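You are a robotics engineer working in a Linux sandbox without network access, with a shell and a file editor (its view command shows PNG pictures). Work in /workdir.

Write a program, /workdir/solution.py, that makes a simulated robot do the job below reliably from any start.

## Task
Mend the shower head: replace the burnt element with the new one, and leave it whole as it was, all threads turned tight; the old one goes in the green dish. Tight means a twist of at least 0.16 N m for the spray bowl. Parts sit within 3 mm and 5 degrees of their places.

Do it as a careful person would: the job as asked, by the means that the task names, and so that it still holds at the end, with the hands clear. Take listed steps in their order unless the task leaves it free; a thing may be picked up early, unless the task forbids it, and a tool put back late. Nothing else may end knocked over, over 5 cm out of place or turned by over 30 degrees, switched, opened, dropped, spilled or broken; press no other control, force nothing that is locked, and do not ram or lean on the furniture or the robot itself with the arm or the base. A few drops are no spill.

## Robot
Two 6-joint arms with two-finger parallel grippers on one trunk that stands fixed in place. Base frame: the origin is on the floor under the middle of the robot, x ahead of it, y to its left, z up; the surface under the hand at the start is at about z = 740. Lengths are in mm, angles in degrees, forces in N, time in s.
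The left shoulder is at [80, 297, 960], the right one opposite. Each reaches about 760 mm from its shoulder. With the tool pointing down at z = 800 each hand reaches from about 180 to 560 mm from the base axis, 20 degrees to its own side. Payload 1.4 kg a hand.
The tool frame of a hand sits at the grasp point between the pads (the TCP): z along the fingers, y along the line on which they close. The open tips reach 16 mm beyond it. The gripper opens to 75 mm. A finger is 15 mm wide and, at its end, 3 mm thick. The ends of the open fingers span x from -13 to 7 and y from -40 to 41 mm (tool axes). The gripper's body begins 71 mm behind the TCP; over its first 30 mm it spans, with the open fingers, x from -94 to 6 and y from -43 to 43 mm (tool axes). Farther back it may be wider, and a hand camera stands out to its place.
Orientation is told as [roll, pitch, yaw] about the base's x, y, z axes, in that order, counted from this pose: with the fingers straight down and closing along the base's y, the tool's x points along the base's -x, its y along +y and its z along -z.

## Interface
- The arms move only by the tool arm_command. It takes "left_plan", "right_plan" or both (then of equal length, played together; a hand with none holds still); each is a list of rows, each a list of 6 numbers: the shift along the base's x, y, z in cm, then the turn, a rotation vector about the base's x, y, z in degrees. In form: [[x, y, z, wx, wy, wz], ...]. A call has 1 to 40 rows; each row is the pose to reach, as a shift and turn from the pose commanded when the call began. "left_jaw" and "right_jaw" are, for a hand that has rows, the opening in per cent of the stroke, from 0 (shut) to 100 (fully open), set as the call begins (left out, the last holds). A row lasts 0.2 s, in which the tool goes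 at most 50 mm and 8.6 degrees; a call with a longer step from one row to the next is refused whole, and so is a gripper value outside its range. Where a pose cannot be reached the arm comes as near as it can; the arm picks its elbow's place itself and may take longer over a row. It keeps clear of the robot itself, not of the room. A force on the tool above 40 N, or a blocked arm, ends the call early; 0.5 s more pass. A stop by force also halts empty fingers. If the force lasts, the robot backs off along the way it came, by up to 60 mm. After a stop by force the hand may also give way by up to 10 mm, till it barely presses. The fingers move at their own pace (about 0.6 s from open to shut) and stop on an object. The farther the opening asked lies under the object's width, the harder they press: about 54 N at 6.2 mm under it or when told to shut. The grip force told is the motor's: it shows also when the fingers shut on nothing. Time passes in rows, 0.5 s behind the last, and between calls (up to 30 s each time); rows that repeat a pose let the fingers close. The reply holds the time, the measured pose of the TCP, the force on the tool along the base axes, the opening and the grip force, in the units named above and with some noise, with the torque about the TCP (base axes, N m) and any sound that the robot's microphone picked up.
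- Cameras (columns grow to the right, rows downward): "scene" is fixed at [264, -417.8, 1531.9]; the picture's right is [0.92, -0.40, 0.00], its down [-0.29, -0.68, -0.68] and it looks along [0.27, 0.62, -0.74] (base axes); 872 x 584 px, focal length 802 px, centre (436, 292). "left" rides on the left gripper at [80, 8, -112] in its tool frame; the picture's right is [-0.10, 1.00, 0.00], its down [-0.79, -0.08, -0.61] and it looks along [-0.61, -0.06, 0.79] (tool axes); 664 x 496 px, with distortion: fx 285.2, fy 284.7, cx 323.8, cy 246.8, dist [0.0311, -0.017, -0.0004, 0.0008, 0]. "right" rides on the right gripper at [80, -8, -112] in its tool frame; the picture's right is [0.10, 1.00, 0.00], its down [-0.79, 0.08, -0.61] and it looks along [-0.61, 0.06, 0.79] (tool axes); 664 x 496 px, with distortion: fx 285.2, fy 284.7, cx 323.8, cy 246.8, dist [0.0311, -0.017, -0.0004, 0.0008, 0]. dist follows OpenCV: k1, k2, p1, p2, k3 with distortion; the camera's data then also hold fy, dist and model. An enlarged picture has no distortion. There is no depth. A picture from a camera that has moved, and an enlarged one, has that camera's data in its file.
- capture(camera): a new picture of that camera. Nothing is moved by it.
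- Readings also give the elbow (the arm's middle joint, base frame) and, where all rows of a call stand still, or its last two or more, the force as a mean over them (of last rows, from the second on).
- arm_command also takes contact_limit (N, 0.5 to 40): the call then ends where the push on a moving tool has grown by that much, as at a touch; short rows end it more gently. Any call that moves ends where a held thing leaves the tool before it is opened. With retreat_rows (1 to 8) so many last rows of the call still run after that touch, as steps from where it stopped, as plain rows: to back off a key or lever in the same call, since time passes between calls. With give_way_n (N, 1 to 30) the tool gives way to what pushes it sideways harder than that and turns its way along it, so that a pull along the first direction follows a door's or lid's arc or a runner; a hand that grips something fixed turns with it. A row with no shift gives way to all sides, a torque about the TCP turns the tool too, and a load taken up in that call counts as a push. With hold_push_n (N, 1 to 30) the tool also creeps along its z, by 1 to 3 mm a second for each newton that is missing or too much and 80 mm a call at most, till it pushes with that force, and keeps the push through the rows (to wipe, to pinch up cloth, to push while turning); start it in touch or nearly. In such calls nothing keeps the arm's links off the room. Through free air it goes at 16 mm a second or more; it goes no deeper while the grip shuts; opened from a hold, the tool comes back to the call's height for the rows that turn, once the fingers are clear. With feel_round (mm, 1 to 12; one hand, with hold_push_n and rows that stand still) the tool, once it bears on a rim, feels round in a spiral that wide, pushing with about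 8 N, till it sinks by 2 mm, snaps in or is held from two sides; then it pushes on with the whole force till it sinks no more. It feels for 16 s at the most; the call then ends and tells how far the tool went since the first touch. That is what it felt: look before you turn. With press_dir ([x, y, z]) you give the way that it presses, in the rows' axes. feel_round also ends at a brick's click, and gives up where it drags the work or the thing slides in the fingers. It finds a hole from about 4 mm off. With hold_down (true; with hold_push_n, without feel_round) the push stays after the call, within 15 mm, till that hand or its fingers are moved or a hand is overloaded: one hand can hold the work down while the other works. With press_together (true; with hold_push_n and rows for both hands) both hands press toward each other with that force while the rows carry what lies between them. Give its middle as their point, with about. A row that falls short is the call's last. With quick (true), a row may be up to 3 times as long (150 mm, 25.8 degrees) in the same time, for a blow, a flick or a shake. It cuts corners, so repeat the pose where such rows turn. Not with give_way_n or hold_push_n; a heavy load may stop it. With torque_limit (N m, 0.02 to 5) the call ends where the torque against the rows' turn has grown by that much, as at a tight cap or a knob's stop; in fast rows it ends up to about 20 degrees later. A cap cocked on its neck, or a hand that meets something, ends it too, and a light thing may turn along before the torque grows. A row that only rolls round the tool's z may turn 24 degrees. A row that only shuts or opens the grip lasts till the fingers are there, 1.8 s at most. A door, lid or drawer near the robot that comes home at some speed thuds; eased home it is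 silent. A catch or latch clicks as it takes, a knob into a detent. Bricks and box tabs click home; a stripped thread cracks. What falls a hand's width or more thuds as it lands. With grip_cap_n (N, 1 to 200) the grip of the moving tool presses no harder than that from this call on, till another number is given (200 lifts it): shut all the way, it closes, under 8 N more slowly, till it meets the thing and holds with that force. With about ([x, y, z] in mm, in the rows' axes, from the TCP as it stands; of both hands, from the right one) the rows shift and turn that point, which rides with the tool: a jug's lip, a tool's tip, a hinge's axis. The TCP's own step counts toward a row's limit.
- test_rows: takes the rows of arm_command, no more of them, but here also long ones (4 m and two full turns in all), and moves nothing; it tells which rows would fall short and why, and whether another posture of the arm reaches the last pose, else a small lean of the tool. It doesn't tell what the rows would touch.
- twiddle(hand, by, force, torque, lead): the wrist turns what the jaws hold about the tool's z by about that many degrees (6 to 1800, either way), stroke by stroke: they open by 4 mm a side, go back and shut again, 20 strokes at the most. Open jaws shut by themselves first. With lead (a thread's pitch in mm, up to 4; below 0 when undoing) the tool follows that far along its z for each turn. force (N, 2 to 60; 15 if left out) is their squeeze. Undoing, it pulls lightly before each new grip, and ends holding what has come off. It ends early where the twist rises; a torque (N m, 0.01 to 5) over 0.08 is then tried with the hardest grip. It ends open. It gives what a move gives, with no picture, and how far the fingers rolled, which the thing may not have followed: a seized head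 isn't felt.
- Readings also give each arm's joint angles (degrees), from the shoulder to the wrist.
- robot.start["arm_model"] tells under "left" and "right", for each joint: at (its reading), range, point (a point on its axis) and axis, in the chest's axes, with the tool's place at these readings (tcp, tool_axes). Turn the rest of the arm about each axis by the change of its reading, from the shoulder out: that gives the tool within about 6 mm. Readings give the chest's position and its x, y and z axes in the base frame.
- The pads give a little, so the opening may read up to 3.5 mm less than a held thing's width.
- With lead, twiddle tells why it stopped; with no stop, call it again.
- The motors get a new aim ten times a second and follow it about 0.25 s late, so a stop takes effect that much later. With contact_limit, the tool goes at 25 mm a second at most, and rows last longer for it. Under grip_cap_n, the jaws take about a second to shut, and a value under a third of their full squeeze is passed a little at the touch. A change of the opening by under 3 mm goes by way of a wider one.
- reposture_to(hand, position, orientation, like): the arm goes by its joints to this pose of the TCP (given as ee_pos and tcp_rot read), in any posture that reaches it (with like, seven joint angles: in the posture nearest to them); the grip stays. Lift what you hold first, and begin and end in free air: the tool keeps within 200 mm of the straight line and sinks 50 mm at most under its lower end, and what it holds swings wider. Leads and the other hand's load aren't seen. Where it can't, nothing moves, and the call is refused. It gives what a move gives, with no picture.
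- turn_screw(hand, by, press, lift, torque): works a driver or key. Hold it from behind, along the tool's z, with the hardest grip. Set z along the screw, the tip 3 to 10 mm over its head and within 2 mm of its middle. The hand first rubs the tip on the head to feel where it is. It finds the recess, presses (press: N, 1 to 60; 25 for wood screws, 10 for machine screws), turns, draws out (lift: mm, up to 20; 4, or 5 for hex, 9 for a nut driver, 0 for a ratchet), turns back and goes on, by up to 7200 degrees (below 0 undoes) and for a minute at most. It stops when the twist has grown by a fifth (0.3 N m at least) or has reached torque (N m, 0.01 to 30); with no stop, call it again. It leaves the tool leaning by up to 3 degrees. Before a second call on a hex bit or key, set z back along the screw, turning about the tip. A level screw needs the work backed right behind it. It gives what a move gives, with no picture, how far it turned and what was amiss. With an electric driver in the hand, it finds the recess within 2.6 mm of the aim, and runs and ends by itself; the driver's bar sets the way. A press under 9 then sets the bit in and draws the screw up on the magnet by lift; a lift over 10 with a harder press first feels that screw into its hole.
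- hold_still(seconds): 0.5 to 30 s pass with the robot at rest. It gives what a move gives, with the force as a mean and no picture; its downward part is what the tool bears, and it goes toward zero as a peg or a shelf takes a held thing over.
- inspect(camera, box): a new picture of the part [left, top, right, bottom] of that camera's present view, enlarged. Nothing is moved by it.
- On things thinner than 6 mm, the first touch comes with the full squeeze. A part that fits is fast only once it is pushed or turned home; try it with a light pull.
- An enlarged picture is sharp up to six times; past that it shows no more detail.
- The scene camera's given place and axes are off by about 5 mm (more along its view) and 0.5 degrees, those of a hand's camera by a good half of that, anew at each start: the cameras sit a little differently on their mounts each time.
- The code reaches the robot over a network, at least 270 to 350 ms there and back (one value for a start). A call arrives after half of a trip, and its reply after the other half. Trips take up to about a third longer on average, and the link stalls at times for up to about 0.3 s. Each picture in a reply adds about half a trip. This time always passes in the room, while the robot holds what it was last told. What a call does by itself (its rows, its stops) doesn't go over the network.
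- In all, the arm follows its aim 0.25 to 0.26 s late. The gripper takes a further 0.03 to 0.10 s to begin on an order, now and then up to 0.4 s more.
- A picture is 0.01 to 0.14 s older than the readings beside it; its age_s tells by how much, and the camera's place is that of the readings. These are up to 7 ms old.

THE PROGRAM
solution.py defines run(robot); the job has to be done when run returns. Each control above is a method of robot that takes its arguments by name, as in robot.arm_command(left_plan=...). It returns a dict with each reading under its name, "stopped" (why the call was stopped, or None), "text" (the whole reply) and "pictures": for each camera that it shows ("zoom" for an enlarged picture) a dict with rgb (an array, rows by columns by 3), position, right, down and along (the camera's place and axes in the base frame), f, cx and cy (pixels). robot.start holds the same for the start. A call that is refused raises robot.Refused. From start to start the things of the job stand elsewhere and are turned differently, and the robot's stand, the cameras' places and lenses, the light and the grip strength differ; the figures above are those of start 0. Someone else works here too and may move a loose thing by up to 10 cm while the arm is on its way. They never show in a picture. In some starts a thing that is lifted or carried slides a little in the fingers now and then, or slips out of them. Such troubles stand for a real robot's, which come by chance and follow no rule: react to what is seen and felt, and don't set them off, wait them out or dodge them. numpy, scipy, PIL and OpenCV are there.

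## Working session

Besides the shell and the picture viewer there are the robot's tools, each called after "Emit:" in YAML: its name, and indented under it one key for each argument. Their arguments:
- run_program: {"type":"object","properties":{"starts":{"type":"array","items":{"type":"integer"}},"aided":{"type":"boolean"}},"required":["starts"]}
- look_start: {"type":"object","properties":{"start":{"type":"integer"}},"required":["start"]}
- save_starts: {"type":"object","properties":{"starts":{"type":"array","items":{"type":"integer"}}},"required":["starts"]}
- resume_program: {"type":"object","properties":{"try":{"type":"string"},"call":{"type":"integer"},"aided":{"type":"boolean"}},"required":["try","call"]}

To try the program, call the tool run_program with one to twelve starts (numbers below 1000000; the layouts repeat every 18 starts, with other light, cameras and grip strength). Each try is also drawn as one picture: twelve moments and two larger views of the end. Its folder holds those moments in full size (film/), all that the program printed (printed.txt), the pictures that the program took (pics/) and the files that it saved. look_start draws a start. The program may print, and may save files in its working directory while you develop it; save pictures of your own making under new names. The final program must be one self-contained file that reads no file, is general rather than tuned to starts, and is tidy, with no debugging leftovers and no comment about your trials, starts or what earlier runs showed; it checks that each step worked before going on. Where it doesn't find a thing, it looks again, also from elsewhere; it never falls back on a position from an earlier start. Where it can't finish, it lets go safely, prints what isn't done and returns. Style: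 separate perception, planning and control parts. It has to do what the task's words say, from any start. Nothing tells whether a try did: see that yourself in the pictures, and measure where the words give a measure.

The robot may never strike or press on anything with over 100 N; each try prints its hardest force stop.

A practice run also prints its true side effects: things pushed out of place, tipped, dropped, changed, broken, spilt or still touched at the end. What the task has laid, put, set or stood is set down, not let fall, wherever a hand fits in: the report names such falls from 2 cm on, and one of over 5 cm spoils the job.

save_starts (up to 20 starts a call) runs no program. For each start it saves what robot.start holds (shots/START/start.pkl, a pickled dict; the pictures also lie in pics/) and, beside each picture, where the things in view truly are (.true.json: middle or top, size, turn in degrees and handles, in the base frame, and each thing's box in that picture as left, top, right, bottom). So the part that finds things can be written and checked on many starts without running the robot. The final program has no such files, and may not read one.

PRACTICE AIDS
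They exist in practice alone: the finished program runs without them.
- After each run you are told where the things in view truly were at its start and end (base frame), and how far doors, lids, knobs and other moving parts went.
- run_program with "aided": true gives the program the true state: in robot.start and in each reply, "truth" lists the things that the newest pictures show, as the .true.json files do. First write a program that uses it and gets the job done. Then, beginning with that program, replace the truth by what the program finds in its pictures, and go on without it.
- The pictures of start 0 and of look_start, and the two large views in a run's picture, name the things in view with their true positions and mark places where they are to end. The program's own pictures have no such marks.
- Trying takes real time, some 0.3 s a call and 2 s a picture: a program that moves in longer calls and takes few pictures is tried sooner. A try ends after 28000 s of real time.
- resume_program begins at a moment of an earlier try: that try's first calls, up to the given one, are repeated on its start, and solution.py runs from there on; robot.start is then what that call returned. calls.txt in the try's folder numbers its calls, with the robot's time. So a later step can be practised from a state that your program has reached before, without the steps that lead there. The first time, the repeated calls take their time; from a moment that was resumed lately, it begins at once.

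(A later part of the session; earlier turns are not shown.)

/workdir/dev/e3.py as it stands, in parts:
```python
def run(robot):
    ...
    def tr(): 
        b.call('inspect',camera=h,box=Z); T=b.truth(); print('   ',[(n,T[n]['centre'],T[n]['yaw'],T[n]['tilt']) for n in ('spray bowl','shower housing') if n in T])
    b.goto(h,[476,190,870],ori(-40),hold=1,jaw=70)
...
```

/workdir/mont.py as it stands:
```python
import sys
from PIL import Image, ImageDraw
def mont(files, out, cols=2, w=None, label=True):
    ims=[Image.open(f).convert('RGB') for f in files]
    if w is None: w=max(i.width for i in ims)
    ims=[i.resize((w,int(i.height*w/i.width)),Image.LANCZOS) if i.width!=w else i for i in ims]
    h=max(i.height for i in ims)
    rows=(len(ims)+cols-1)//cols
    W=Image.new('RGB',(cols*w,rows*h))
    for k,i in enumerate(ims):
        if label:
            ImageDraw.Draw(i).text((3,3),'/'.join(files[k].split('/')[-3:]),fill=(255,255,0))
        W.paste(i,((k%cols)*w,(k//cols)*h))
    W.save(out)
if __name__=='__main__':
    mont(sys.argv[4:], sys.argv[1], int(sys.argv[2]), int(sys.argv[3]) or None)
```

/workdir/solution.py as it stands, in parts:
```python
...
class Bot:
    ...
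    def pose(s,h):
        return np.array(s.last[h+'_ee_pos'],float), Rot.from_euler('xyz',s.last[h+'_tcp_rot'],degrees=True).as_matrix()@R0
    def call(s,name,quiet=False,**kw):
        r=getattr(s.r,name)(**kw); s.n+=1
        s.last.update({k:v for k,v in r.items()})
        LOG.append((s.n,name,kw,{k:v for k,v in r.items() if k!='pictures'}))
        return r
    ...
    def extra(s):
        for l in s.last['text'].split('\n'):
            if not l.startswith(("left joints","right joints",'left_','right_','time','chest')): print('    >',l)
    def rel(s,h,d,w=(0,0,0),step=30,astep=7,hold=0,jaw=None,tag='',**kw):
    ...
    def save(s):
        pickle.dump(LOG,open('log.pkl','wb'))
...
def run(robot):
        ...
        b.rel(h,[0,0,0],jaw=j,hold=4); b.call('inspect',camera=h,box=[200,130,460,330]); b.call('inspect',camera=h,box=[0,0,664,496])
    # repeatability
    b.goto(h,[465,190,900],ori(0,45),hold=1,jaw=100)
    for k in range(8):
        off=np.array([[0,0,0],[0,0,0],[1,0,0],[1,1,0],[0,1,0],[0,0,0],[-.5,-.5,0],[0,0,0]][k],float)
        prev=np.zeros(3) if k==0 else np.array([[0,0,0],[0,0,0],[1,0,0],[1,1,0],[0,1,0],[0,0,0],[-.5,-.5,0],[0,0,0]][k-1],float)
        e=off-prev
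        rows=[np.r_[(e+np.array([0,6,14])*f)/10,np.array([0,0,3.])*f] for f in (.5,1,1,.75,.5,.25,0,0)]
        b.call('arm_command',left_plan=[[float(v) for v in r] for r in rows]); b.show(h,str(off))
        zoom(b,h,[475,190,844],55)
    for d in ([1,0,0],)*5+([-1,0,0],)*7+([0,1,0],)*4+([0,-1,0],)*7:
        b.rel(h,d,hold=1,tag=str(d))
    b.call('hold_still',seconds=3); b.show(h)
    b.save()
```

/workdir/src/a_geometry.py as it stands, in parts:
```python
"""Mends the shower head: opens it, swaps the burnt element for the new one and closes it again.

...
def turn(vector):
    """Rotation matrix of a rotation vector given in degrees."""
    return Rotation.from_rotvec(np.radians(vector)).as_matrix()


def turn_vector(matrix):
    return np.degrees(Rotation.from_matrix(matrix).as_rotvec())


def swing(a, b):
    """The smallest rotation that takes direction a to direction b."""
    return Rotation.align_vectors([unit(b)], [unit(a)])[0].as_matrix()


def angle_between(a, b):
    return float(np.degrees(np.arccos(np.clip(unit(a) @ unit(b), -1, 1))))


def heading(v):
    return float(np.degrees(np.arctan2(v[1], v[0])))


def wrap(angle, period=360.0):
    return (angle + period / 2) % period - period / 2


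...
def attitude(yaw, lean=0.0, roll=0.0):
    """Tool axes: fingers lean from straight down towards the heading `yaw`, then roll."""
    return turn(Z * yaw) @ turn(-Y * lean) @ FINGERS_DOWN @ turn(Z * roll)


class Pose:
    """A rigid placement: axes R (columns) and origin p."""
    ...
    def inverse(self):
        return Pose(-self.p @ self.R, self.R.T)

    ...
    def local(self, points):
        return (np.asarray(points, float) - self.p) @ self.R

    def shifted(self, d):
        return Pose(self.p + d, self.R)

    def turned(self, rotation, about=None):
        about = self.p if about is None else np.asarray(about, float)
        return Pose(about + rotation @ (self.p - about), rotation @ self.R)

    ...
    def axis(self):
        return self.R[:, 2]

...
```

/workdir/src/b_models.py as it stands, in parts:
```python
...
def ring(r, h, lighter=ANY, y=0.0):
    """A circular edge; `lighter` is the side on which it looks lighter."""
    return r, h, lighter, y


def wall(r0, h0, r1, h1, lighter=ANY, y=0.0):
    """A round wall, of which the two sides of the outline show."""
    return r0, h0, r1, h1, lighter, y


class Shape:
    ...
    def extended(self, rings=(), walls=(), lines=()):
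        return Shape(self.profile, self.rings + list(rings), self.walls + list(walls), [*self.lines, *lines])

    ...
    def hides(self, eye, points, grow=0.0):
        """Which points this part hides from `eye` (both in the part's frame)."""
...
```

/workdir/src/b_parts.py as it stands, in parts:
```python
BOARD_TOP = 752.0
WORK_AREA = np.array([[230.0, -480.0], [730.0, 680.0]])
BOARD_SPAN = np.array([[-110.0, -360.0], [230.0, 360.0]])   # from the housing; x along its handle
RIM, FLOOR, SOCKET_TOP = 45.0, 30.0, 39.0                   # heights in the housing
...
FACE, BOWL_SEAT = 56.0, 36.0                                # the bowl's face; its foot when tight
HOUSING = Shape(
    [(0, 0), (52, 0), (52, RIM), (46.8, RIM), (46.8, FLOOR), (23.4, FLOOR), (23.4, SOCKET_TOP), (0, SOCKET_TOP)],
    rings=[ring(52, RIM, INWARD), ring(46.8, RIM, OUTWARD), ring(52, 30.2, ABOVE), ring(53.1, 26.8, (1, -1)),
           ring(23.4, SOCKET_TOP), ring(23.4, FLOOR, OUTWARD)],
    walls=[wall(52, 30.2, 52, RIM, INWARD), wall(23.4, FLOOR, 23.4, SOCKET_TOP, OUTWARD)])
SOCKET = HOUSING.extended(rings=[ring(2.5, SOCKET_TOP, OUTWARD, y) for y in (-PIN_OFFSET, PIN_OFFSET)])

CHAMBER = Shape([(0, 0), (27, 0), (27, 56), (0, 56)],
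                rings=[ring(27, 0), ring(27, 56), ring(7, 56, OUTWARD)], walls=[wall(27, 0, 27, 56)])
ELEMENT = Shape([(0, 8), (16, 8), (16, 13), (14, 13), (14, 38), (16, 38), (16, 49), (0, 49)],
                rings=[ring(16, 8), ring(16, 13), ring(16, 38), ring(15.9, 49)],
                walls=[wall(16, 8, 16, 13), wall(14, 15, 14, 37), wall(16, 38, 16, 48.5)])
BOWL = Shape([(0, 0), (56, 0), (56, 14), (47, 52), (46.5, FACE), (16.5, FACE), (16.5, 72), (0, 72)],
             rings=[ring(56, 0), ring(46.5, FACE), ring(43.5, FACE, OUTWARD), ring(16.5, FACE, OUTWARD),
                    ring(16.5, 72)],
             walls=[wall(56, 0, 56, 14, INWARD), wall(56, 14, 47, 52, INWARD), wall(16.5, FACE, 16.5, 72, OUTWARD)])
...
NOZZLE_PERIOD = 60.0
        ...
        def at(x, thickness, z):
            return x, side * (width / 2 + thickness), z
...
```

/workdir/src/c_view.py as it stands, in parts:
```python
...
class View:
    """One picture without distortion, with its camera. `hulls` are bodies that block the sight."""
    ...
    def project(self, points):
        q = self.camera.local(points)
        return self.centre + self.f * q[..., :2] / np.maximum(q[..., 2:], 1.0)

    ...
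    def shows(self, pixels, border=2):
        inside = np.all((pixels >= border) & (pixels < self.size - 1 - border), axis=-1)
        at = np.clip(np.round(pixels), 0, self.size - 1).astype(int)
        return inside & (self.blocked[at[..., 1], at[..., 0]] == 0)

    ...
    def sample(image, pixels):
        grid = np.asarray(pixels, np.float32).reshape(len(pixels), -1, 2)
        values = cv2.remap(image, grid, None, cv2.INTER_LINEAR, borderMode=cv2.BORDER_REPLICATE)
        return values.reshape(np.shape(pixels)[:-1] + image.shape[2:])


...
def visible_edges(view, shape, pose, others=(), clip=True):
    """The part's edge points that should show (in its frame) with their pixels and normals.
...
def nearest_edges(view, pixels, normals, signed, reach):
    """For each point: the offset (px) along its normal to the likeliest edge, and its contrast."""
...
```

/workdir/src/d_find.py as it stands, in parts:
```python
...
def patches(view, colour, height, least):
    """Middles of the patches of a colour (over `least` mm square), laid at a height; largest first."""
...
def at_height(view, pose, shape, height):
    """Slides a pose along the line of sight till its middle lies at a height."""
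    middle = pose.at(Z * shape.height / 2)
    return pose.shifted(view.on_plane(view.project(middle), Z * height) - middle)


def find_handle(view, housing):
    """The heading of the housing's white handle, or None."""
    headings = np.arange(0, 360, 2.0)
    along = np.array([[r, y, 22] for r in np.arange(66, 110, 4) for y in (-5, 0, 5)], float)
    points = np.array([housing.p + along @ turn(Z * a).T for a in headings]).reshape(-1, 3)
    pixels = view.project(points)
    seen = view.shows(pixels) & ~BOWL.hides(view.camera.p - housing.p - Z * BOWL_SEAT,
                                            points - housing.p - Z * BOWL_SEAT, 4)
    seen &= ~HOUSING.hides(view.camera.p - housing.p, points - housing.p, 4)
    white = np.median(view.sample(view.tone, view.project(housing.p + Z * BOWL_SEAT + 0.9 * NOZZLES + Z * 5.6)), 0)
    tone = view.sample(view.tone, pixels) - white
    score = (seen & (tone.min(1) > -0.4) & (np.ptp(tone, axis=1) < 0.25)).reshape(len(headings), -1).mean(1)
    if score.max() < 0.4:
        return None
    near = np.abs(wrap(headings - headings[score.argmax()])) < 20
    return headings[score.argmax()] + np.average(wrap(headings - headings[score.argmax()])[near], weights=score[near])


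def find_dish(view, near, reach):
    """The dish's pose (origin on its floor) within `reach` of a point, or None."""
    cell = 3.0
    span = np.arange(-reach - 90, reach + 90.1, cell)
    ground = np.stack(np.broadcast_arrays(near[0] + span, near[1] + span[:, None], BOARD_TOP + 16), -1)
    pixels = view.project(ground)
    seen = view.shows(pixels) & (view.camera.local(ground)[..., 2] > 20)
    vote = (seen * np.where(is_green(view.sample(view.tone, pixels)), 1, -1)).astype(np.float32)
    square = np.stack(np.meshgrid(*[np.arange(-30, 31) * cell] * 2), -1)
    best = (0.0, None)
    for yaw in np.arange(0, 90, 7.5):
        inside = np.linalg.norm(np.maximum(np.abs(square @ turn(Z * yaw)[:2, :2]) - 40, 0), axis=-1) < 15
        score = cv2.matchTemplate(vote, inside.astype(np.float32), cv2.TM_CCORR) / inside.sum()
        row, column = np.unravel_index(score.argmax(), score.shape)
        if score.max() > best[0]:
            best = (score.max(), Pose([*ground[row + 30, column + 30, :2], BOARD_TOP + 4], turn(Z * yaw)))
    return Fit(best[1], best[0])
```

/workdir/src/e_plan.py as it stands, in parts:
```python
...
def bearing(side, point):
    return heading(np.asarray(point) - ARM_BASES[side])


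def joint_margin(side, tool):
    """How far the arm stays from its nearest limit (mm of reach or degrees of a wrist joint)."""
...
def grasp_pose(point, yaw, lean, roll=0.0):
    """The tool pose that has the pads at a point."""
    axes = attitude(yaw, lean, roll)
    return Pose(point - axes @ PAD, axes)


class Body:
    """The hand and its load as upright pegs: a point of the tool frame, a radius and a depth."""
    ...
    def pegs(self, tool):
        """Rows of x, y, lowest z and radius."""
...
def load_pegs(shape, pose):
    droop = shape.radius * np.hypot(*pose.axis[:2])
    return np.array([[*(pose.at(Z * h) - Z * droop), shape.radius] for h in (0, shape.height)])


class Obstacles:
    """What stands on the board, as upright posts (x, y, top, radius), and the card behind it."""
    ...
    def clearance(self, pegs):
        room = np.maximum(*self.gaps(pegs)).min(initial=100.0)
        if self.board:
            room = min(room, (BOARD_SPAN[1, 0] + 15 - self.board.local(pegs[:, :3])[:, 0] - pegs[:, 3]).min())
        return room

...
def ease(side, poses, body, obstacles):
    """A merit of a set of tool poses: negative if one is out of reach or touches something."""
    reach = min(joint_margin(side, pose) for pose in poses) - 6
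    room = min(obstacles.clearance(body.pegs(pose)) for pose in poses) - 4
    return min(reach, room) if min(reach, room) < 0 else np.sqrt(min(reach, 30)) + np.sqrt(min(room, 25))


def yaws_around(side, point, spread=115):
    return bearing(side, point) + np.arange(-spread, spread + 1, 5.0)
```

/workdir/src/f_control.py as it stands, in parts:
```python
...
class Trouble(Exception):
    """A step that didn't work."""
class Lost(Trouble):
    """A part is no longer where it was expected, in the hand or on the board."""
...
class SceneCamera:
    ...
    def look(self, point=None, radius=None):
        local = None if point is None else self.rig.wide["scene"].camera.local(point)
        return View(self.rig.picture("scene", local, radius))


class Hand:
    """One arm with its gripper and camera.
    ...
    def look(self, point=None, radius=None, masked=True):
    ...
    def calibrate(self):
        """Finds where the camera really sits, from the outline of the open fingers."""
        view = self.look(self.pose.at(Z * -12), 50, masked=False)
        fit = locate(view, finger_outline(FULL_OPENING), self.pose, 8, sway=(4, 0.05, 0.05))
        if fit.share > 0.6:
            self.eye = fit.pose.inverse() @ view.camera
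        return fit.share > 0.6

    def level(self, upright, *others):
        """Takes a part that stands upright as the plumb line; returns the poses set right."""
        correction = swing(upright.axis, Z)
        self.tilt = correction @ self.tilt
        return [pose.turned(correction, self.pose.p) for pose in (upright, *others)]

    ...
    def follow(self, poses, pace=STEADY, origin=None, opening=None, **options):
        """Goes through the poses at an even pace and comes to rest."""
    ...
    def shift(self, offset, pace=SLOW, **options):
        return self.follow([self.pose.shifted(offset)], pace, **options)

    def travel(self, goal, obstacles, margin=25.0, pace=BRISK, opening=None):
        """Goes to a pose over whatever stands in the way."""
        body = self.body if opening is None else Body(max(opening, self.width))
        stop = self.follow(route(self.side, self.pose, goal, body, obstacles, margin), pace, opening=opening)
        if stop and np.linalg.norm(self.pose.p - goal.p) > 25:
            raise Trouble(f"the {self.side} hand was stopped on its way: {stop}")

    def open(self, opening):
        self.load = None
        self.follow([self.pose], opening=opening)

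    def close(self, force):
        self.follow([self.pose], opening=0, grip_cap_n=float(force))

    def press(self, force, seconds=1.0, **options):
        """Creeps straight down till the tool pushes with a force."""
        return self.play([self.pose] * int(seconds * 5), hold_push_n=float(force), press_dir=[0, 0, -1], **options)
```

```bash
cd /workdir; cat > src/g_job.py <<'EOF'


# ======================================================================================
# The job
# ======================================================================================

class Part:
    """A loose part: its shape, how it is held, and where it was last seen."""

    def __init__(self, name, shape, hold, width, lean, force, colour=None):
        self.name, self.shape, self.colour = name, shape, colour
        self.hold, self.width, self.lean, self.force = hold, width, lean, force
        self.place = None

    def grasp(self, yaw, lift=0.0, lean=None):
        return grasp_pose(self.place.at(Z * self.hold) + Z * lift, yaw, self.lean if lean is None else lean)


class Bench:
    """Both hands and what they know of the work board; finds, takes and puts down parts."""

    def __init__(self, robot):
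        self.rig = Rig(robot)
        self.left, self.right = Hand(self.rig, "left"), Hand(self.rig, "right")
        self.scene = SceneCamera(self.rig)
        self.bowl = Part("spray bowl", BOWL, 68.5, 33, 30, 40, is_blue)
        self.chamber = Part("chamber", CHAMBER, 46, 53, 30, 30)
        self.burnt = Part("burnt element", ELEMENT, 43.5, 31, 30, 45)
        self.new = Part("new element", ELEMENT, 43.5, 31, 52, 45, is_red)
        self.parts = [self.bowl, self.chamber, self.burnt, self.new]
        self.housing = self.dish = None
        self.clutter = []

    def obstacles(self, *without):
        posts = [(*point[:2], BOARD_TOP + 12, 28) for point in self.clutter]
        if self.housing:
            posts += [(*self.housing.p[:2], BOARD_TOP + RIM, 53), (*self.housing.p[:2], BOARD_TOP + 31, 74),
                      (*self.housing.at(X * 95)[:2], BOARD_TOP + 33, 32)]
        else:
            posts += [(*WORK_AREA.mean(0), BOARD_TOP + 115, 600)]
        if self.dish:
            posts += [(*self.dish.at([x, y, 0])[:2], BOARD_TOP + 22, 34) for x in (-28, 28) for y in (-28, 28)]
        for part in self.parts:
            if part.place and part not in (*without, self.left.load, self.right.load):
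                droop = part.shape.radius * np.hypot(*part.place.axis[:2])
                posts += [(*(part.place.at(Z * h) + Z * droop), part.shape.radius) for h in (0, part.shape.height)]
        return Obstacles(posts, self.housing)

    def rest(self, hand):
        outward = 1 if hand is self.left else -1
        hand.tilt = np.eye(3)
        hand.travel(Pose([265, 345 * outward, 960], attitude(10 * outward, 15)), self.obstacles(), 30,
                    opening=FULL_OPENING)

    def views(self):
        """Cameras to search with, from one place after another."""
        yield self.scene
        for hand, y in ((self.left, 130), (self.right, -90), (self.left, 340), (self.left, 0)):
            if hand.load is None:
                target = np.array([500.0, y, BOARD_TOP])
                yaw = bearing(hand.side, target)
                hand.travel(Pose(target + turn(Z * yaw) @ [-130, 0, 190], attitude(yaw, 0)), self.obstacles(), 30,
                            opening=FULL_OPENING)
                yield hand
                self.rest(hand)
        yield self.scene

    def find_shower_head(self):
        for camera in self.views():
            wide = camera.look()
            for knob in patches(wide, is_blue, BOARD_TOP + 102, 120)[:3]:
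                guess = Pose([*knob[:2], BOARD_TOP + BOWL_SEAT])
                view = camera.look(guess.at(Z * 20), 125)
                fit = locate(view, BOWL, guess, 45)
                if fit.share < 0.45:
                    continue
                bowl = at_height(view, fit.pose, BOWL, guess.p[2] + BOWL.height / 2)
                handle = find_handle(view, Pose(bowl.p - Z * BOWL_SEAT))
                if handle is not None:
                    self.bowl.place = Pose(bowl.p)
                    self.housing = Pose(bowl.p - Z * BOWL_SEAT, turn(Z * handle))
                    self.note_surroundings(wide)
                    return
        raise Trouble("the shower head isn't to be seen")

    def note_surroundings(self, wide):
        inner = BOARD_SPAN + [[30, 30], [-30, -30]]
        self.clutter = [point for point in patches(wide, is_wood, BOARD_TOP + 8, 400)
                        if np.all((self.housing.local(point)[:2] > inner[0]) & (self.housing.local(point)[:2] < inner[1]))]
        for point in patches(wide, is_green, BOARD_TOP + 16, 1500)[:1]:
            self.dish = find_dish(wide, point, 45).pose
        for point in patches(wide, is_red, BOARD_TOP + 38, 80)[:1]:
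            self.new.place = Pose([*point[:2], BOARD_TOP])

    def sight(self, hand, part, reach=8.0):
        """Looks closely at a part near its last place and notes where it is."""
        guess = part.place
        view = hand.look(guess.at(Z * part.shape.height * 0.55), 1.3 * max(part.shape.radius, 26) + reach)
        fit = locate(view, part.shape, guess, reach)
        if part is self.bowl:
            fit = fit_nozzles(view, fit.pose)
        if fit.share < 0.45:
            raise Lost(f"the {part.name} isn't where it was")
        part.place = fit.pose
        if part is not self.new and angle_between(fit.pose.axis, Z) < 8:
            part.place, = hand.level(fit.pose)
        return part.place

    def home_in(self, hand, part, yaw, lift=0.0, reach=6.0, within=0.9, opening=None):
        """Brings the open fingers to a part, or over it, by sight."""
        for attempt in range(5):
            goal = part.grasp(yaw, lift)
            if attempt and np.linalg.norm(goal.p - hand.pose.p) < within + 0.15 * attempt:
                return
            hand.follow([goal], STEADY, opening=opening)
            self.sight(hand, part, reach)

    def reach_for(self, hand, part, yaw):
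        """Comes from afar to just over a part."""
        hand.travel(part.grasp(yaw, 45), self.obstacles(), opening=FULL_OPENING)
        self.sight(hand, part, 35)
        self.home_in(hand, part, yaw, 22, within=3.0, opening=min(part.width + 20, FULL_OPENING))

    def take(self, hand, part):
        hand.close(part.force)
        if abs(hand.width - part.width) > 4:
            hand.open(min(part.width + 25, FULL_OPENING))
            raise Lost(f"the fingers missed the {part.name}")
        hand.load, hand.grip = part, hand.pose.inverse() @ part.place

    def best_yaw(self, hand, part, lifts=(0, 45), yaws=None):
        body, obstacles = Body(part.width + 20), self.obstacles(part)
        yaws = yaws_around(hand.side, part.place.p) if yaws is None else yaws
        merits = [ease(hand.side, [part.grasp(yaw, lift) for lift in lifts], body, obstacles)
                  - abs(yaw - bearing(hand.side, part.place.p)) / 200 for yaw in yaws]
        return yaws[int(np.argmax(merits))]

    def parking_place(self, hand, part, lean):
        """A free spot on the board, out of the way of the work at the housing."""
        obstacles, best = self.obstacles(part), (-np.inf, None)
        for x, y in itertools.product(np.arange(-40, 161, 20), np.arange(-280, 281, 20)):
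            spot = Pose(self.housing.at([x, y, 0]))
            room = obstacles.clearance(load_pegs(part.shape, spot))
            tool = grasp_pose(spot.at(Z * part.hold), bearing(hand.side, spot.p), lean)
            merit = (min(room - 55, 0) + min(np.hypot(x, y) - part.shape.radius - 175, 0) - np.hypot(x, y) / 20
                     + min(joint_margin(hand.side, tool) - 35, 0) + min(obstacles.clearance(hand.body.pegs(tool)) - 30, 0))
            best = max(best, (merit, spot), key=lambda item: item[0])
        return best[1]

    def put_down(self, hand, spot):
        """Stands the held part on the board and lets go."""
        part = hand.load
        yaw = bearing(hand.side, spot.p)
        goal = Pose(spot.p, turn(Z * (yaw - heading(hand.pose.R[:, 1]) + 90)) @ swing((hand.pose @ hand.grip).axis, Z)
                    @ (hand.pose @ hand.grip).R) @ hand.grip.inverse()
        hand.travel(goal.shifted(Z * 14), self.obstacles(), 14, STEADY)
        self.check_grip(hand)
        hand.press(3, 2.0)
        part.place = hand.pose @ hand.grip
        hand.open(min(part.width + 22, FULL_OPENING))
        hand.shift(Z * 30, STEADY)
        self.sight(hand, part, 10)

    def check_grip(self, hand, reach=8.0):
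        """Looks at the held part and notes how it sits in the fingers."""
        part = hand.load
        guess = hand.pose @ hand.grip
        view = hand.look(guess.at(Z * part.shape.height * 0.55), 1.3 * max(part.shape.radius, 26) + reach)
        fit = locate(view, part.shape, hand.pose @ hand.grip, reach, sway=(10, 10, 0.01))
        if part is self.bowl:
            fit = fit_nozzles(view, fit.pose)
        if fit.share > 0.45:
            hand.grip = hand.pose.inverse() @ fit.pose
        return fit.share > 0.45


STROKE = 120.0


class Job(Bench):
    def prepare(self):
        for hand in (self.right, self.left):
            self.rest(hand)
        self.find_shower_head()

    def stroke_yaws(self):
        """The yaws, from first to last in the undoing sense, over which the hand turns the bowl."""
        yaws = yaws_around("left", self.housing.p)
        margins = np.array([joint_margin("left", self.bowl.grasp(yaw, 10)) for yaw in yaws])
        count = int(STROKE / 5) + 1
        first = int(np.argmax([margins[k:k + count].min() for k in range(len(yaws) - count + 1)]))
        return np.linspace(yaws[first], yaws[first] + STROKE, 5)

    def rehearse(self, yaws):
        """Swings the open hand round the knob; returns the commands that keep it truly centred."""
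        hand, way = self.left, []
        aim, spin = hand.pose, self.bowl.place.yaw
        for k, yaw in enumerate(yaws):
            if k:
                arc = [aim.turned(turn(Z * a), aim.at(PAD)) for a in np.linspace(0, yaw - yaws[k - 1], 7)]
                hand.follow(arc, origin=aim)
                aim = arc[-1]
                self.sight(hand, self.bowl, 10)
            wanted = self.bowl.grasp(yaw + wrap(self.bowl.place.yaw - spin, NOZZLE_PERIOD), 12)
            way.append(Pose(aim.p + wanted.p - hand.pose.p, wanted.R @ hand.pose.R.T @ aim.R))
        return way

    def swing_hand(self, way, start, end, rise=0.0, pace=STEADY, **options):
        """Turns the hand round the knob along a rehearsed way, between two fractions of it."""
        poses = []
        for f in np.linspace(start, end, int(abs(end - start) * STROKE / 2) + 2):
            k = int(np.clip(f * (len(way) - 1), 0, len(way) - 2))
            a, b, part = way[k], way[k + 1], f * (len(way) - 1) - k
            axes = turn(part * turn_vector(b.R @ a.R.T)) @ a.R
            pad = a.at(PAD) + part * (b.at(PAD) - a.at(PAD)) + Z * rise * (f - start) / (end - start)
            poses.append(Pose(pad - axes @ PAD, axes))
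        return self.left.follow(poses[1:], pace, poses[0], **options)

    def watch(self):
        """Brings the right camera to where it sees the side of the housing."""
        yaw = bearing("right", self.housing.p)
        eye = Pose(self.housing.p + turn(Z * yaw) @ [-310, 0, 150], attitude(yaw, 45) @ self.right.eye.R)
        self.right.travel(eye @ self.right.eye.inverse(), self.obstacles(), opening=0)
        self.watched = self.housing

    def see_joint(self, height, reach=10.0):
        """The housing and the bowl, expected at a height over it, as the right camera sees both."""
        hand = self.right
        guess = self.watched.shifted(Z * height)
        view = hand.look(self.watched.at(Z * (height + 60) / 2), (height + 60) / 2 + 25 + reach)
        bowl = locate(view, BOWL, Pose(guess.p), reach)
        housing = locate(view, HOUSING_SIDE, Pose(self.watched.p), reach, [(BOWL, bowl.pose)])
        if min(bowl.share, housing.share) < 0.4:
            raise Trouble("the right camera can't make out the bowl on the housing")
        self.watched = housing.pose
        return housing.pose, bowl.pose
EOF
cat >> src/b_parts.py <<'EOF'
EOF
python3 - <<'EOF'
s=open('/workdir/src/b_parts.py').read()
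s=s.replace("SOCKET = HOUSING.ext","HOUSING_SIDE = HOUSING.extended(rings=[ring(52, 0, ABOVE)], walls=[wall(52, 2, 52, 26, INWARD)])\nSOCKET = HOUSING.ext")
open('/workdir/src/b_parts.py','w').write(s)
EOF
cat > dev/trace.py <<'EOF'


# ---------------- development only ----------------
import pickle as _pk, base64 as _b64, time as _tm
from PIL import Image as _Im
np.set_printoptions(precision=1,suppress=True,linewidth=200)
class Tracer:
    def __init__(s,robot):
        s._r=robot; s.start=robot.start; s.Refused=robot.Refused; s.n=0; s.truth={}; s.job=None; s.t=0
    def __getattr__(s,name):
        def f(**kw):
            r=getattr(s._r,name)(**kw); s.n+=1; _T[0]=s
            t=r.get('truth')
            if t: s.truth={o['name']:o for o in (t['things'] if isinstance(t,dict) else t)}
            if 'time' in r and name not in('capture','inspect'):
                s.t=r['time']
                h=kw.get('hand') or ('left' if 'left_plan' in kw or 'right_plan' not in kw else 'right')
                plan=kw.get(h+'_plan'); o={k:v for k,v in kw.items() if not k.endswith('_plan')}
                ex=[l for l in r['text'].split('\n') if not l.startswith(("left joints","right joints",'left_','right_','time','chest'))]
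                print(f"[{s.n}] t={r['time']} {name[:4]} {h} {len(plan) if plan else ''} {np.array(plan[-1])*[10,10,10,1,1,1] if plan else ''} {o or ''} -> p={r[h+'_ee_pos']} r={r[h+'_tcp_rot']} F={r[h+'_wrist_force']} Tz={r[h+'_torque'][2]} w={r[h+'_width']} g={r[h+'_grasp_force']} {ex or ''}")
            else: print(f"[{s.n}] {name} {kw}")
            return r
        return f
_T=[None]; _cnt=[0]
def tr(*names):
    T=_T[0].truth; print('      TRUE',[(n,T[n]['centre'],T[n]['yaw'],T[n]['tilt']) for n in T if 'centre' in T[n] and any(k in n for k in names)])
def _name(shape):
    return next((k for k,v in globals().items() if v is shape and k.isupper()),'shape')
def _draw(view,shape,pose,others,tag):
    im=view.rgb.copy()
    p,px,n,sg=visible_edges(view,shape,pose,others)
    if len(p):
        o,c=nearest_edges(view,px,n,sg,2.5)
        for u,oo,cc in zip(px,o,c): cv2.circle(im,tuple(np.round(u*16).astype(int).tolist()),12,(0,255,0) if abs(oo)<1.2 and cc>.05 else (255,0,255),-1,cv2.LINE_AA,4)
    _cnt[0]+=1
    _Im.fromarray(im).save(f'fit{_T[0].n:03d}_{_cnt[0]:03d}_{tag}.jpg',quality=85)
_locate=locate
def locate(view,shape,guess,reach,others=(),**kw):
    f=_locate(view,shape,guess,reach,others,**kw)
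    print(f"      fit {_name(shape)} p={f.pose.p} d={f.pose.p-guess.p} tilt={f.pose.axis*57.3} yaw={f.pose.yaw:.1f} share={f.share:.2f} n={f.count:.0f}")
    if DRAW: _draw(view,shape,f.pose,others,_name(shape))
    return f
_noz=fit_nozzles
def fit_nozzles(view,pose):
    f=_noz(view,pose)
    print(f"      dots p={f.pose.p} tilt={f.pose.axis[:2]*57.3} yaw={f.pose.yaw:.1f} share={f.share:.2f} n={f.count:.0f}")
    return f
DRAW=True
_SH={k:v for k,v in globals().items() if isinstance(v,Shape)}
def _enc(o,job):
    if isinstance(o,Pose): return ('P',o.p.tolist(),o.R.tolist())
    if isinstance(o,np.ndarray): return ('A',o.tolist())
    if isinstance(o,Part): return ('part',job.parts.index(o))
    if isinstance(o,(list,tuple)): return ('L',[_enc(x,job) for x in o])
    if isinstance(o,(bool,str,type(None))): return ('V',o)
    if isinstance(o,(int,float,np.number)): return ('V',float(o))
    return None
def _dec(e,job):
    return {'P':lambda:Pose(e[1],e[2]),'A':lambda:np.array(e[1]),'part':lambda:job.parts[e[1]],'L':lambda:[_dec(x,job) for x in e[1]],'V':lambda:e[1]}[e[0]]()
def checkpoint(job,tag):
    job.rig.call('hold_still',seconds=0.5)
    st={'job':{k:_enc(v,job) for k,v in vars(job).items() if k not in('parts','bowl','chamber','burnt','new') and _enc(v,job)},
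        'places':[_enc(p.place,job) for p in job.parts],
        'hands':{h.side:{k:_enc(v,job) for k,v in vars(h).items() if _enc(v,job)} for h in (job.left,job.right)},
        'wide':{k:(v.f,v.centre.tolist(),v.size.tolist(),_enc(v.camera,job)) for k,v in job.rig.wide.items()},'n':job.rig.robot.n}
    open(f'state_{tag}.txt','w').write(repr(st)); print(f'=== checkpoint {tag} at call {job.rig.robot.n}')
def restore(robot,st):
    job=Job.__new__(Job); R=Tracer(robot); R.n=st['n']; _T[0]=R
    def rig_init(s,robot):
        s.robot=robot; s.readings=dict(robot.start); s.wide={}
        for k,(f,c,sz,cam) in st['wide'].items():
            v=View.__new__(View); v.f,v.centre,v.size,v.camera=f,np.array(c),np.array(sz),_dec(cam,None); s.wide[k]=v
    Rig.__init__=rig_init; job.__init__(R)
    for k,e in st['job'].items(): setattr(job,k,_dec(e,job))
    for p,e in zip(job.parts,st['places']): p.place=_dec(e,job)
    for h in (job.left,job.right):
        for k,e in st['hands'][h.side].items(): setattr(h,k,_dec(e,job))
    return job
EOF
cat > build.py <<'EOF'
"""build.py [driver.py [state file]] : concatenates the sources into solution.py"""
import sys,glob
s=''.join(open(f).read() for f in sorted(glob.glob('/workdir/src/*.py')))
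if len(sys.argv)>1:
    s+=open('/workdir/dev/trace.py').read()
    if len(sys.argv)>2: s+='STATE='+open(sys.argv[2]).read()+'\n'
    s+=open(sys.argv[1]).read()
open('/workdir/solution.py','w').write(s); compile(s,'solution.py','exec')
EOF
cat > dev/x1.py <<'EOF'
def run(robot):
    j=Job(Tracer(robot)); j.prepare(); L=j.left
    print('housing',j.housing.p,j.housing.yaw,'dish',j.dish and j.dish.p,'new',j.new.place and j.new.place.p,j.clutter)
    for h in (j.left,j.right): print(h.calibrate(),(h.eye@h.mount.inverse()).p)
    yaws=j.stroke_yaws(); print(yaws)
    j.watch(); print([p.p for p in j.see_joint(36,30)])
    j.reach_for(L,j.bowl,yaws[0])
    j.home_in(L,j.bowl,yaws[0],12,opening=65)
    j.undo=j.rehearse(yaws); j.home_in(L,j.bowl,yaws[-1],12); j.redo=j.rehearse(yaws[::-1])
    for w in (j.undo,j.redo):
        for k in w: print(k.at(PAD)-w[0].at(PAD),turn_vector(k.R@w[0].R.T))
    j.yaws=yaws
    checkpoint(j,'rehearsed')
    for k in range(7):
        j.home_in(L,j.bowl,yaws[0],opening=50); tr('bowl','housing')
        print('STROKE',k,j.bowl.place.p,j.bowl.place.yaw)
        j.take(L,j.bowl)
        j.swing_hand(j.undo,0,1,1.0)
        j.check_grip(L); tr('bowl','housing')
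        L.open(52)
        j.swing_hand(j.redo,0,1)
        j.sight(L,j.bowl)
    checkpoint(j,'840')
    print([p.p for p in j.see_joint(43,10)])
EOF
python3 build.py dev/x1.py
```

```text
(no output)
```

Emit:
run_program:
  starts: [14]
  aided: true

```text
start 14: the program crashed; ended at 35 s after 21 calls; force stops 0; side effects: none; picture: runs/013_start14/film.png
truly, at the start (base frame, mm): new element middle [433.0, -92.0, 776.0], turned 23.0 degrees; spray bowl middle [525.0, 40.0, 824.0], turned -90.0 degrees; scrap dish top [525.0, -225.0, 756.0], turned -90.0 degrees; green dish middle [525.0, -225.0, 763.0], turned -90.0 degrees; shower housing middle [556.0, 40.0, 774.0], turned -90.0 degrees; shower work board middle [585.0, 40.0, 761.0], turned -90.0 degrees
truly, at the end (base frame, mm): new element middle [433.0, -92.0, 776.0], turned 23.0 degrees; spray bowl middle [525.0, 40.0, 824.0], turned -90.0 degrees; scrap dish top [525.0, -225.0, 756.0], turned -90.0 degrees; shower housing middle [556.0, 40.0, 774.0], turned -90.0 degrees; green dish middle [525.0, -225.0, 763.0], turned -90.0 degrees; shower work board middle [585.0, 40.0, 761.0], turned -90.0 degrees
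9 g=0.1 
[11] t=21.3 arm_ left 5 [105.7 -17.6 -16.7  -2.4  14.5  -4.6] {'left_jaw': 100.0} -> p=[371.7, 329.0, 941.6] r=[-0.2, -0.8, 4.6] F=[-3.1, 0.1, -1.1] Tz=-0.01 w=75.0 g=0.0 
[12] capture {'camera': 'left'}
[13] inspect {'camera': 'left', 'box': [0, 172, 279, 380]}
      fit BOWL p=[532.9  46.1 787.7] d=[  8.6 -11.9  -0.3] tilt=[-1.1 -0.3 57.3] yaw=-0.0 share=0.62 n=188
[14] t=24.7 arm_ left 5 [-105.4   15.9   17.8    2.1  -14.4    5.4] {'left_jaw': 100.0} -> p=[267.3, 346.5, 961.4] r=[0.0, -14.6, 10.6] F=[1.9, 0.5, 1.3] Tz=0.05 w=75.0 g=0.1 
[15] t=27.9 arm_ left 12 [ 125.3 -273.3  -19.4    3.1   14.7  -44.6] {'left_jaw': 100.0} -> p=[392.7, 70.5, 942.7] r=[-0.3, -0.5, -33.9] F=[-4.7, 2.0, -0.7] Tz=0.08 w=75.0 g=0.0 
[16] capture {'camera': 'left'}
[17] inspect {'camera': 'left', 'box': [231, 145, 528, 367]}
      fit BOWL p=[522.6  41.9 795.2] d=[-6.6  2.3  7.2] tilt=[-0.8  0.1 57.3] yaw=0.0 share=0.65 n=134
housing [528.8  39.3 752. ] 67.29411764705883 dish None new None [array([472.4,  34.6, 760. ])]
[18] inspect {'camera': 'left', 'box': [176, 139, 474, 363]}
      fit shape p=[391.7  70.7 942.6] d=[-0.4 -1.  -1. ] tilt=[  0.   -0.2 -57.3] yaw=146.1 share=0.93 n=120
True [ 0.2  1.  -1. ]
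[19] inspect {'camera': 'right', 'box': [175, 140, 474, 364]}
      fit shape p=[ 261.8 -344.8  959.9] d=[-3.9  1.4  1. ] tilt=[ 14.3  -2.7 -55.4] yaw=170.1 share=0.95 n=122
True [-3.7 -0.7  2. ]
[-89.1 -59.1 -29.1   0.9  30.9]
[20] t=34.5 arm_ right 13 [113.2 287.8 -80.2   7.2 -30.2  44.8] {'right_jaw': 0.0} -> p=[377.0, -59.0, 878.0] r=[0.1, -43.8, 35.6] F=[-1.6, -2.0, 0.0] Tz=-0.06 w=0.0 g=43.5 
[21] inspect {'camera': 'right', 'box': [189, 104, 432, 286]}
      fit BOWL p=[526.6  32.2 763.6] d=[ -2.2  -7.1 -24.4] tilt=[-1.2 -0.2 57.3] yaw=-0.0 share=0.46 n=149
      fit HOUSING_SIDE p=[532.8  37.6 756.7] d=[ 4.  -1.8  4.7] tilt=[-0.  -0.3 57.3] yaw=-0.0 share=0.00 n=0
Traceback (most recent call last):
  File "solution.py", line 1151, in run
    j.watch(); print([p.p for p in j.see_joint(36,30)])
                                   ~~~~~~~~~~~^^^^^^^
  File "solution.py", line 1065, in see_joint
    raise Trouble("the right camera can't make out the bowl on the housing")
<run_path>.Trouble: the right camera can't make out the bowl on the housing
```

```bash
cd /workdir; head -c 2500 runs/013_start14/printed.txt; ls runs/013_start14 runs/013_start14/pics | tr '\n' ' '; cd runs/013_start14; python3 ../../mont.py ../../pics/m.png 3 640 $(ls pics/*_scene.png | tail -1) $(ls fit*.jpg)
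```

```text
[1] t=2.7 arm_ right 9 [ -34.2 -198.2  -22.2   -1.6  -15.1  -10.7] {'right_jaw': 100.0} -> p=[263.4, -344.3, 961.3] r=[-0.4, -14.5, -10.5] F=[1.9, -0.2, 1.9] Tz=-0.06 w=74.9 g=0.0 
[2] t=5.8 arm_ left 11 [  6.6 257.5 -69.2   1.8 -14.9  10.6] {'left_jaw': 100.0} -> p=[261.7, 347.9, 958.7] r=[0.2, -14.4, 10.7] F=[2.5, 0.9, 1.5] Tz=0.03 w=75.0 g=0.0 
[3] capture {'camera': 'scene'}
[4] t=9.0 arm_ left 9 [ 117.  -171.   -16.7    1.1   14.5  -31.7] {'left_jaw': 100.0} -> p=[383.1, 173.0, 942.2] r=[-0.5, -1.4, -21.1] F=[-3.4, 1.0, 0.5] Tz=0.01 w=75.0 g=0.1 
[5] capture {'camera': 'left'}
[6] inspect {'camera': 'left', 'box': [154, 195, 416, 391]}
      fit BOWL p=[529.8  40.3 791.7] d=[-1.9 -1.   3.7] tilt=[-1.6  1.2 57.3] yaw=0.0 share=0.62 n=114
[7] t=13.2 arm_ left 9 [-117.2  171.7   17.2   -1.   -14.1   31.2] {'left_jaw': 100.0} -> p=[265.1, 345.4, 957.7] r=[0.7, -14.6, 10.0] F=[0.3, 0.3, -2.6] Tz=0.06 w=75.0 g=0.1 
[8] t=16.0 arm_ right 10 [119.3 198.1 -19.1  -1.5  14.7  35.9] {'right_jaw': 100.0} -> p=[384.6, -146.7, 939.9] r=[0.4, -1.3, 25.2] F=[-4.8, -1.5, -0.6] Tz=-0.07 w=74.9 g=0.1 
[9] capture {'camera': 'right'}
[10] t=19.4 arm_ right 10 [-118.9 -197.7   19.8    1.5  -14.1  -35.1] {'right_jaw': 100.0} -> p=[265.9, -346.2, 958.3] r=[-0.3, -14.9, -10.0] F=[-0.3, 0.1, -1.5] Tz=-0.07 w=74.9 g=0.1 
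[11] t=21.3 arm_ left 5 [105.7 -17.6 -16.7  -2.4  14.5  -4.6] {'left_jaw': 100.0} -> p=[371.7, 329.0, 941.6] r=[-0.2, -0.8, 4.6] F=[-3.1, 0.1, -1.1] Tz=-0.01 w=75.0 g=0.0 
[12] capture {'camera': 'left'}
[13] inspect {'camera': 'left', 'box': [0, 172, 279, 380]}
      fit BOWL p=[532.9  46.1 787.7] d=[  8.6 -11.9  -0.3] tilt=[-1.1 -0.3 57.3] yaw=-0.0 share=0.62 n=188
[14] t=24.7 arm_ left 5 [-105.4   15.9   17.8    2.1  -14.4    5.4] {'left_jaw': 100.0} -> p=[267.3, 346.5, 961.4] r=[0.0, -14.6, 10.6] F=[1.9, 0.5, 1.3] Tz=0.05 w=75.0 g=0.1 
[15] t=27.9 arm_ left 12 [ 125.3 -273.3  -19.4    3.1   14.7  -44.6] {'left_jaw': 100.0} -> p=[392.7, 70.5, 942.7] r=[-0.3, -0.5, -33.9] F=[-4.7, 2.0, -0.7] Tz=0.08 w=75.0 g=0.0 
[16] capture {'camera': 'left'}
[17] inspect {'camera': 'left', 'box': [231, 145, 528, 367]}
      fit BOWL p=[522.6  41.9 795.2] d=[-6.6  2.3  7.2] tilt=[-0.8  0.1 57.3] yaw=0.0 share=0.65 n=134
housing [528.8  39.3 752. ] 67.29411764705883 dish None new None [array([472.4,  34.6, 760. ])]
[18] inspect {'camera': 'left', 'box': [176, 139, 474, 363]}
      fit shape p=[391.7  70.7 942.6] d=[-0.4 -1.  -1. ] tilt=[  0.   -0.2 -57.3] yaw=146.1 share=0.9runs/013_start14: calls.txt film film.png fit006_001_BOWL.jpg fit013_002_BOWL.jpg fit017_003_BOWL.jpg fit018_004_shape.jpg fit019_005_shape.jpg fit021_006_BOWL.jpg fit021_007_HOUSING_SIDE.jpg pics printed.txt solution.py  runs/013_start14/pics: 000_left.json 000_left.png 000_right.json 000_right.png 000_scene.json 000_scene.png 004_scene.json 004_scene.png 006_left.json 006_left.png 007_zoom.json 007_zoom.png 011_right.json 011_right.png 015_left.json 015_left.png 016_zoom.json 016_zoom.png 020_left.json 020_left.png 021_zoom.json 021_zoom.png 022_zoom.json 022_zoom.png 023_zoom.json 023_zoom.png 026_zoom.json 026_zoom.png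 
```

View /workdir/pics/m.png

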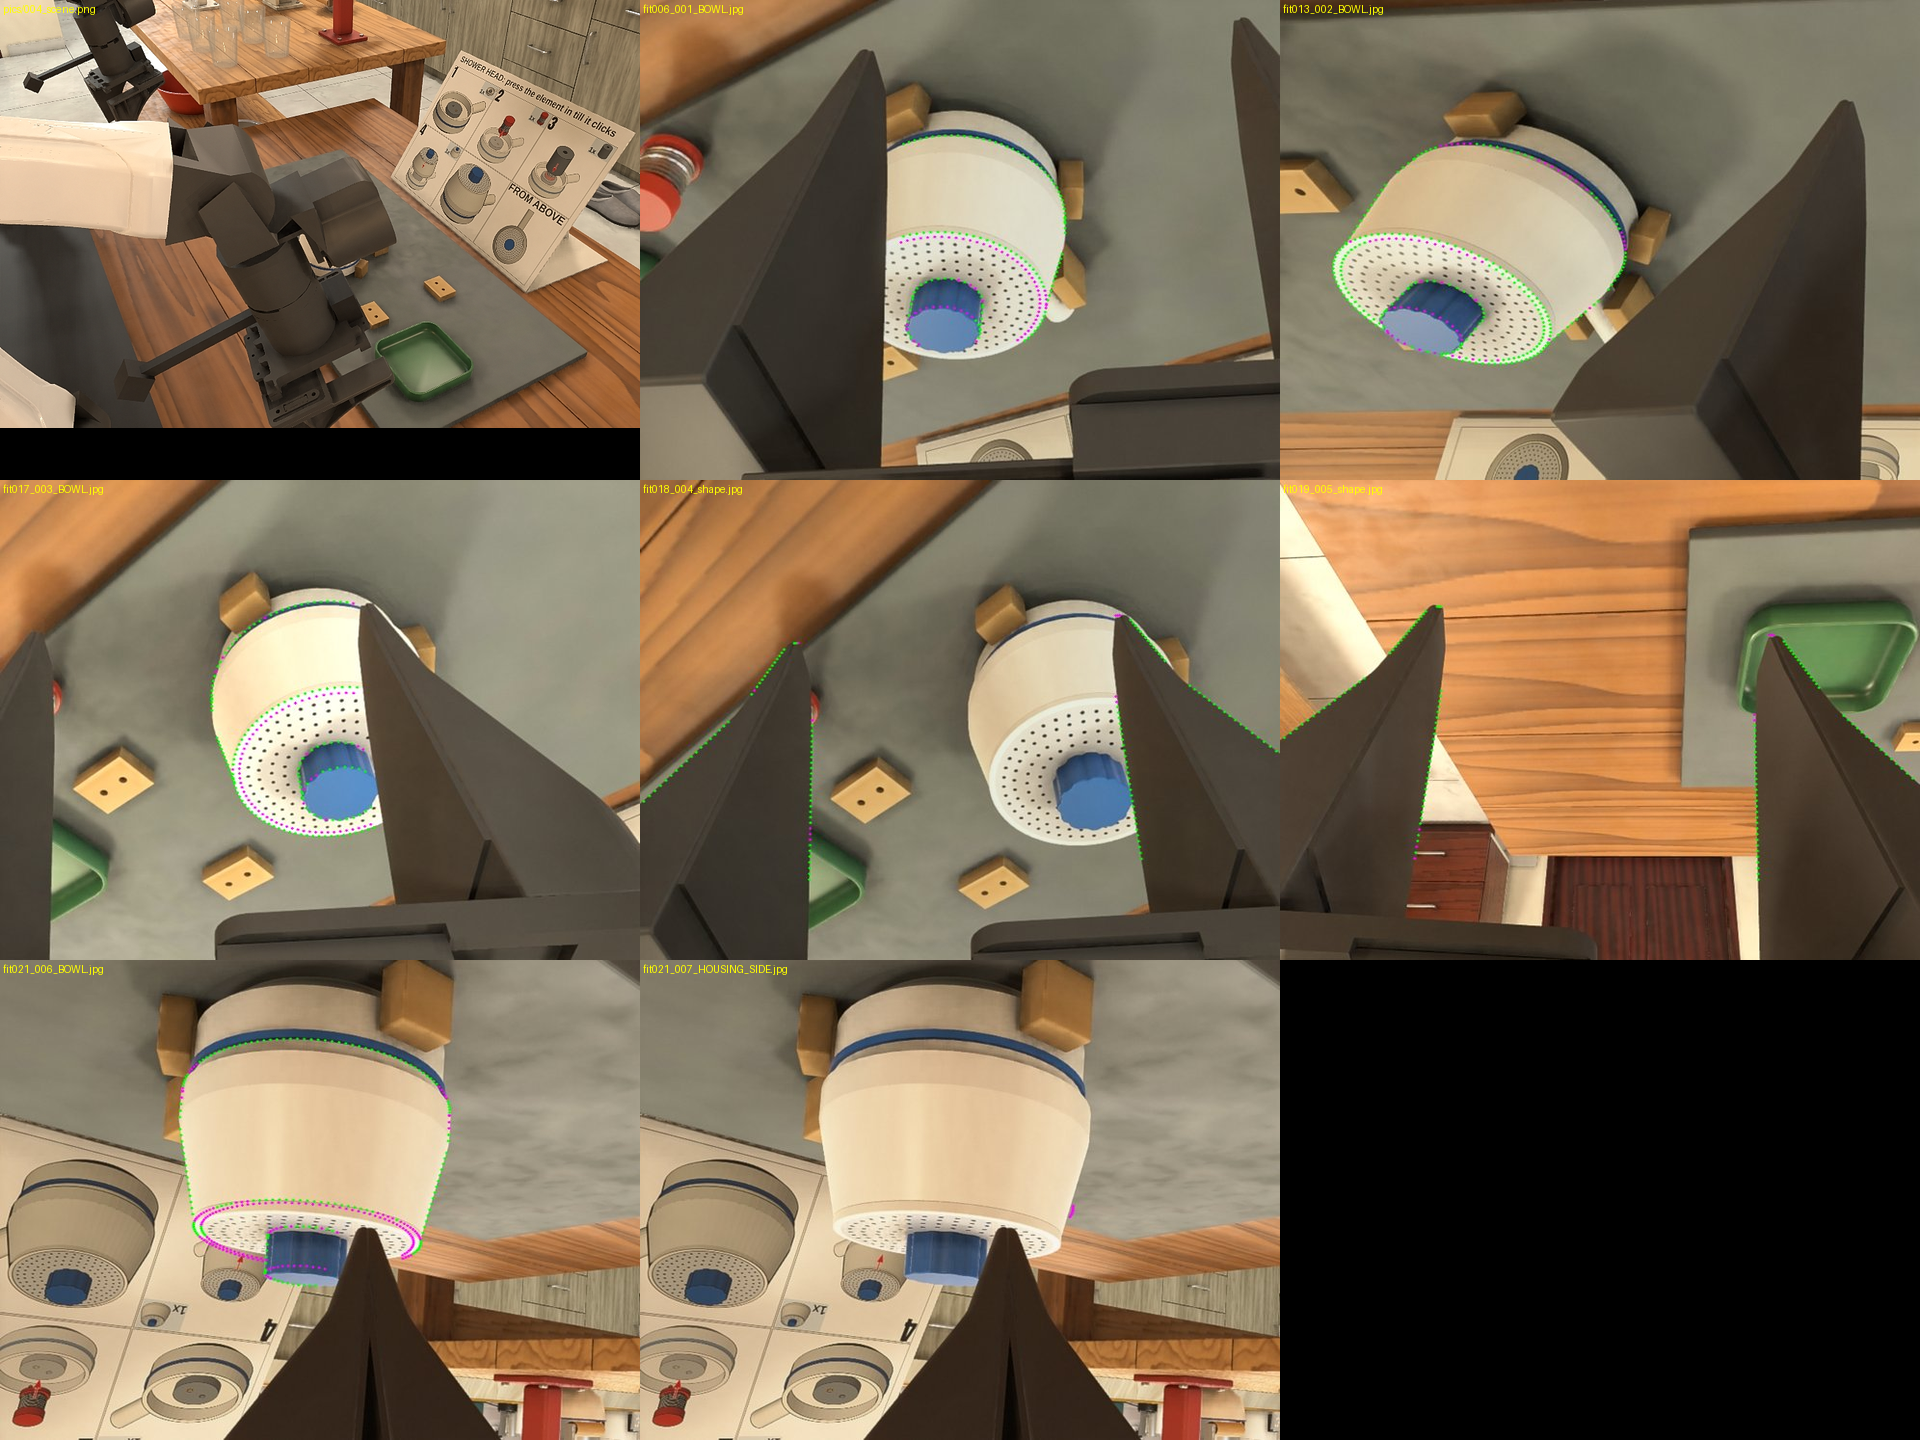

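```bash
cd /workdir; python3 - <<'EOF'
s=open('src/d_find.py').read()
old=s[s.index('def find_handle'):s.index('def find_dish')]
new='''def find_handle(view, bowl):
    """The heading of the white handle under the screwed-on bowl, or None."""
    headings = np.arange(0, 360, 2.0)
    plumb = Pose(bowl.p, swing(Z, bowl.axis))
    white = np.median(view.sample(view.tone, view.project(plumb.at(0.95 * NOZZLES + Z * 2.8))), 0)

    def whiteness(across):
        strip = np.array([[r, y, 22 - BOWL_SEAT] for r in np.arange(66, 110, 4) for y in across], float)
        points = np.concatenate([strip @ turn(Z * a).T for a in headings])
        pixels, eye = view.project(plumb.at(points)), plumb.local(view.camera.p)
        seen = view.shows(pixels) & ~BOWL.hides(eye, points, 4)
        seen &= ~HOUSING.hides(eye + Z * BOWL_SEAT, points + Z * BOWL_SEAT, 4)
        tone = view.sample(view.tone, pixels) - white
        return (seen & (tone.min(1) > -0.4) & (np.ptp(tone, axis=1) < 0.25)).reshape(len(headings), -1).mean(1)

    score = whiteness((-5, 0, 5)) - whiteness((-32, 32))
    if score.max() < 0.35:
        return None
    offsets = wrap(headings - headings[score.argmax()])
    near = (np.abs(offsets) < 16) & (score > 0)
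    return headings[score.argmax()] + np.average(offsets[near], weights=score[near])


'''
s=s.replace(old,new); open('src/d_find.py','w').write(s)
s=open('src/g_job.py').read()
s=s.replace("handle = find_handle(view, Pose(bowl.p - Z * BOWL_SEAT))","handle = find_handle(view, fit.pose)")
s=s.replace("Pose([265, 345 * outward, 960], attitude(10 * outward, 15))","Pose([165, 500 * outward, 960], attitude(60 * outward, 5))")
s=s.replace("[-310, 0, 150], attitude(yaw, 45)","[-350, 0, 290], attitude(yaw, 36)")
old=s[s.index('    def see_joint'):]
new='''    def see_joint(self, height, reach=10.0):
        """The housing and the bowl, expected at a height over it, as the right camera sees both."""
        hand = self.right
        view = hand.look(self.watched.at(Z * (height + 60) / 2), (height + 60) / 2 + 25 + reach)
        bowl = fit_nozzles(view, locate(view, BOWL, Pose(self.watched.p + Z * height), reach).pose)
        if bowl.share < 0.4:
            raise Trouble("the right camera can't make out the bowl")
        housing = locate(view, HOUSING_SIDE, Pose(bowl.pose.at(-Z * height), bowl.pose.R), 8, [(BOWL, bowl.pose)], sway=(3, 1, 0.01))
        self.watched, bowl = hand.level(housing.pose, bowl.pose)
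        return self.watched, bowl
'''
s=s.replace(old,new); open('src/g_job.py','w').write(s)
EOF
sed -i 's/see_joint(36,30)/see_joint(36,45)/' dev/x1.py; python3 build.py dev/x1.py
```

```text
(no output)
```

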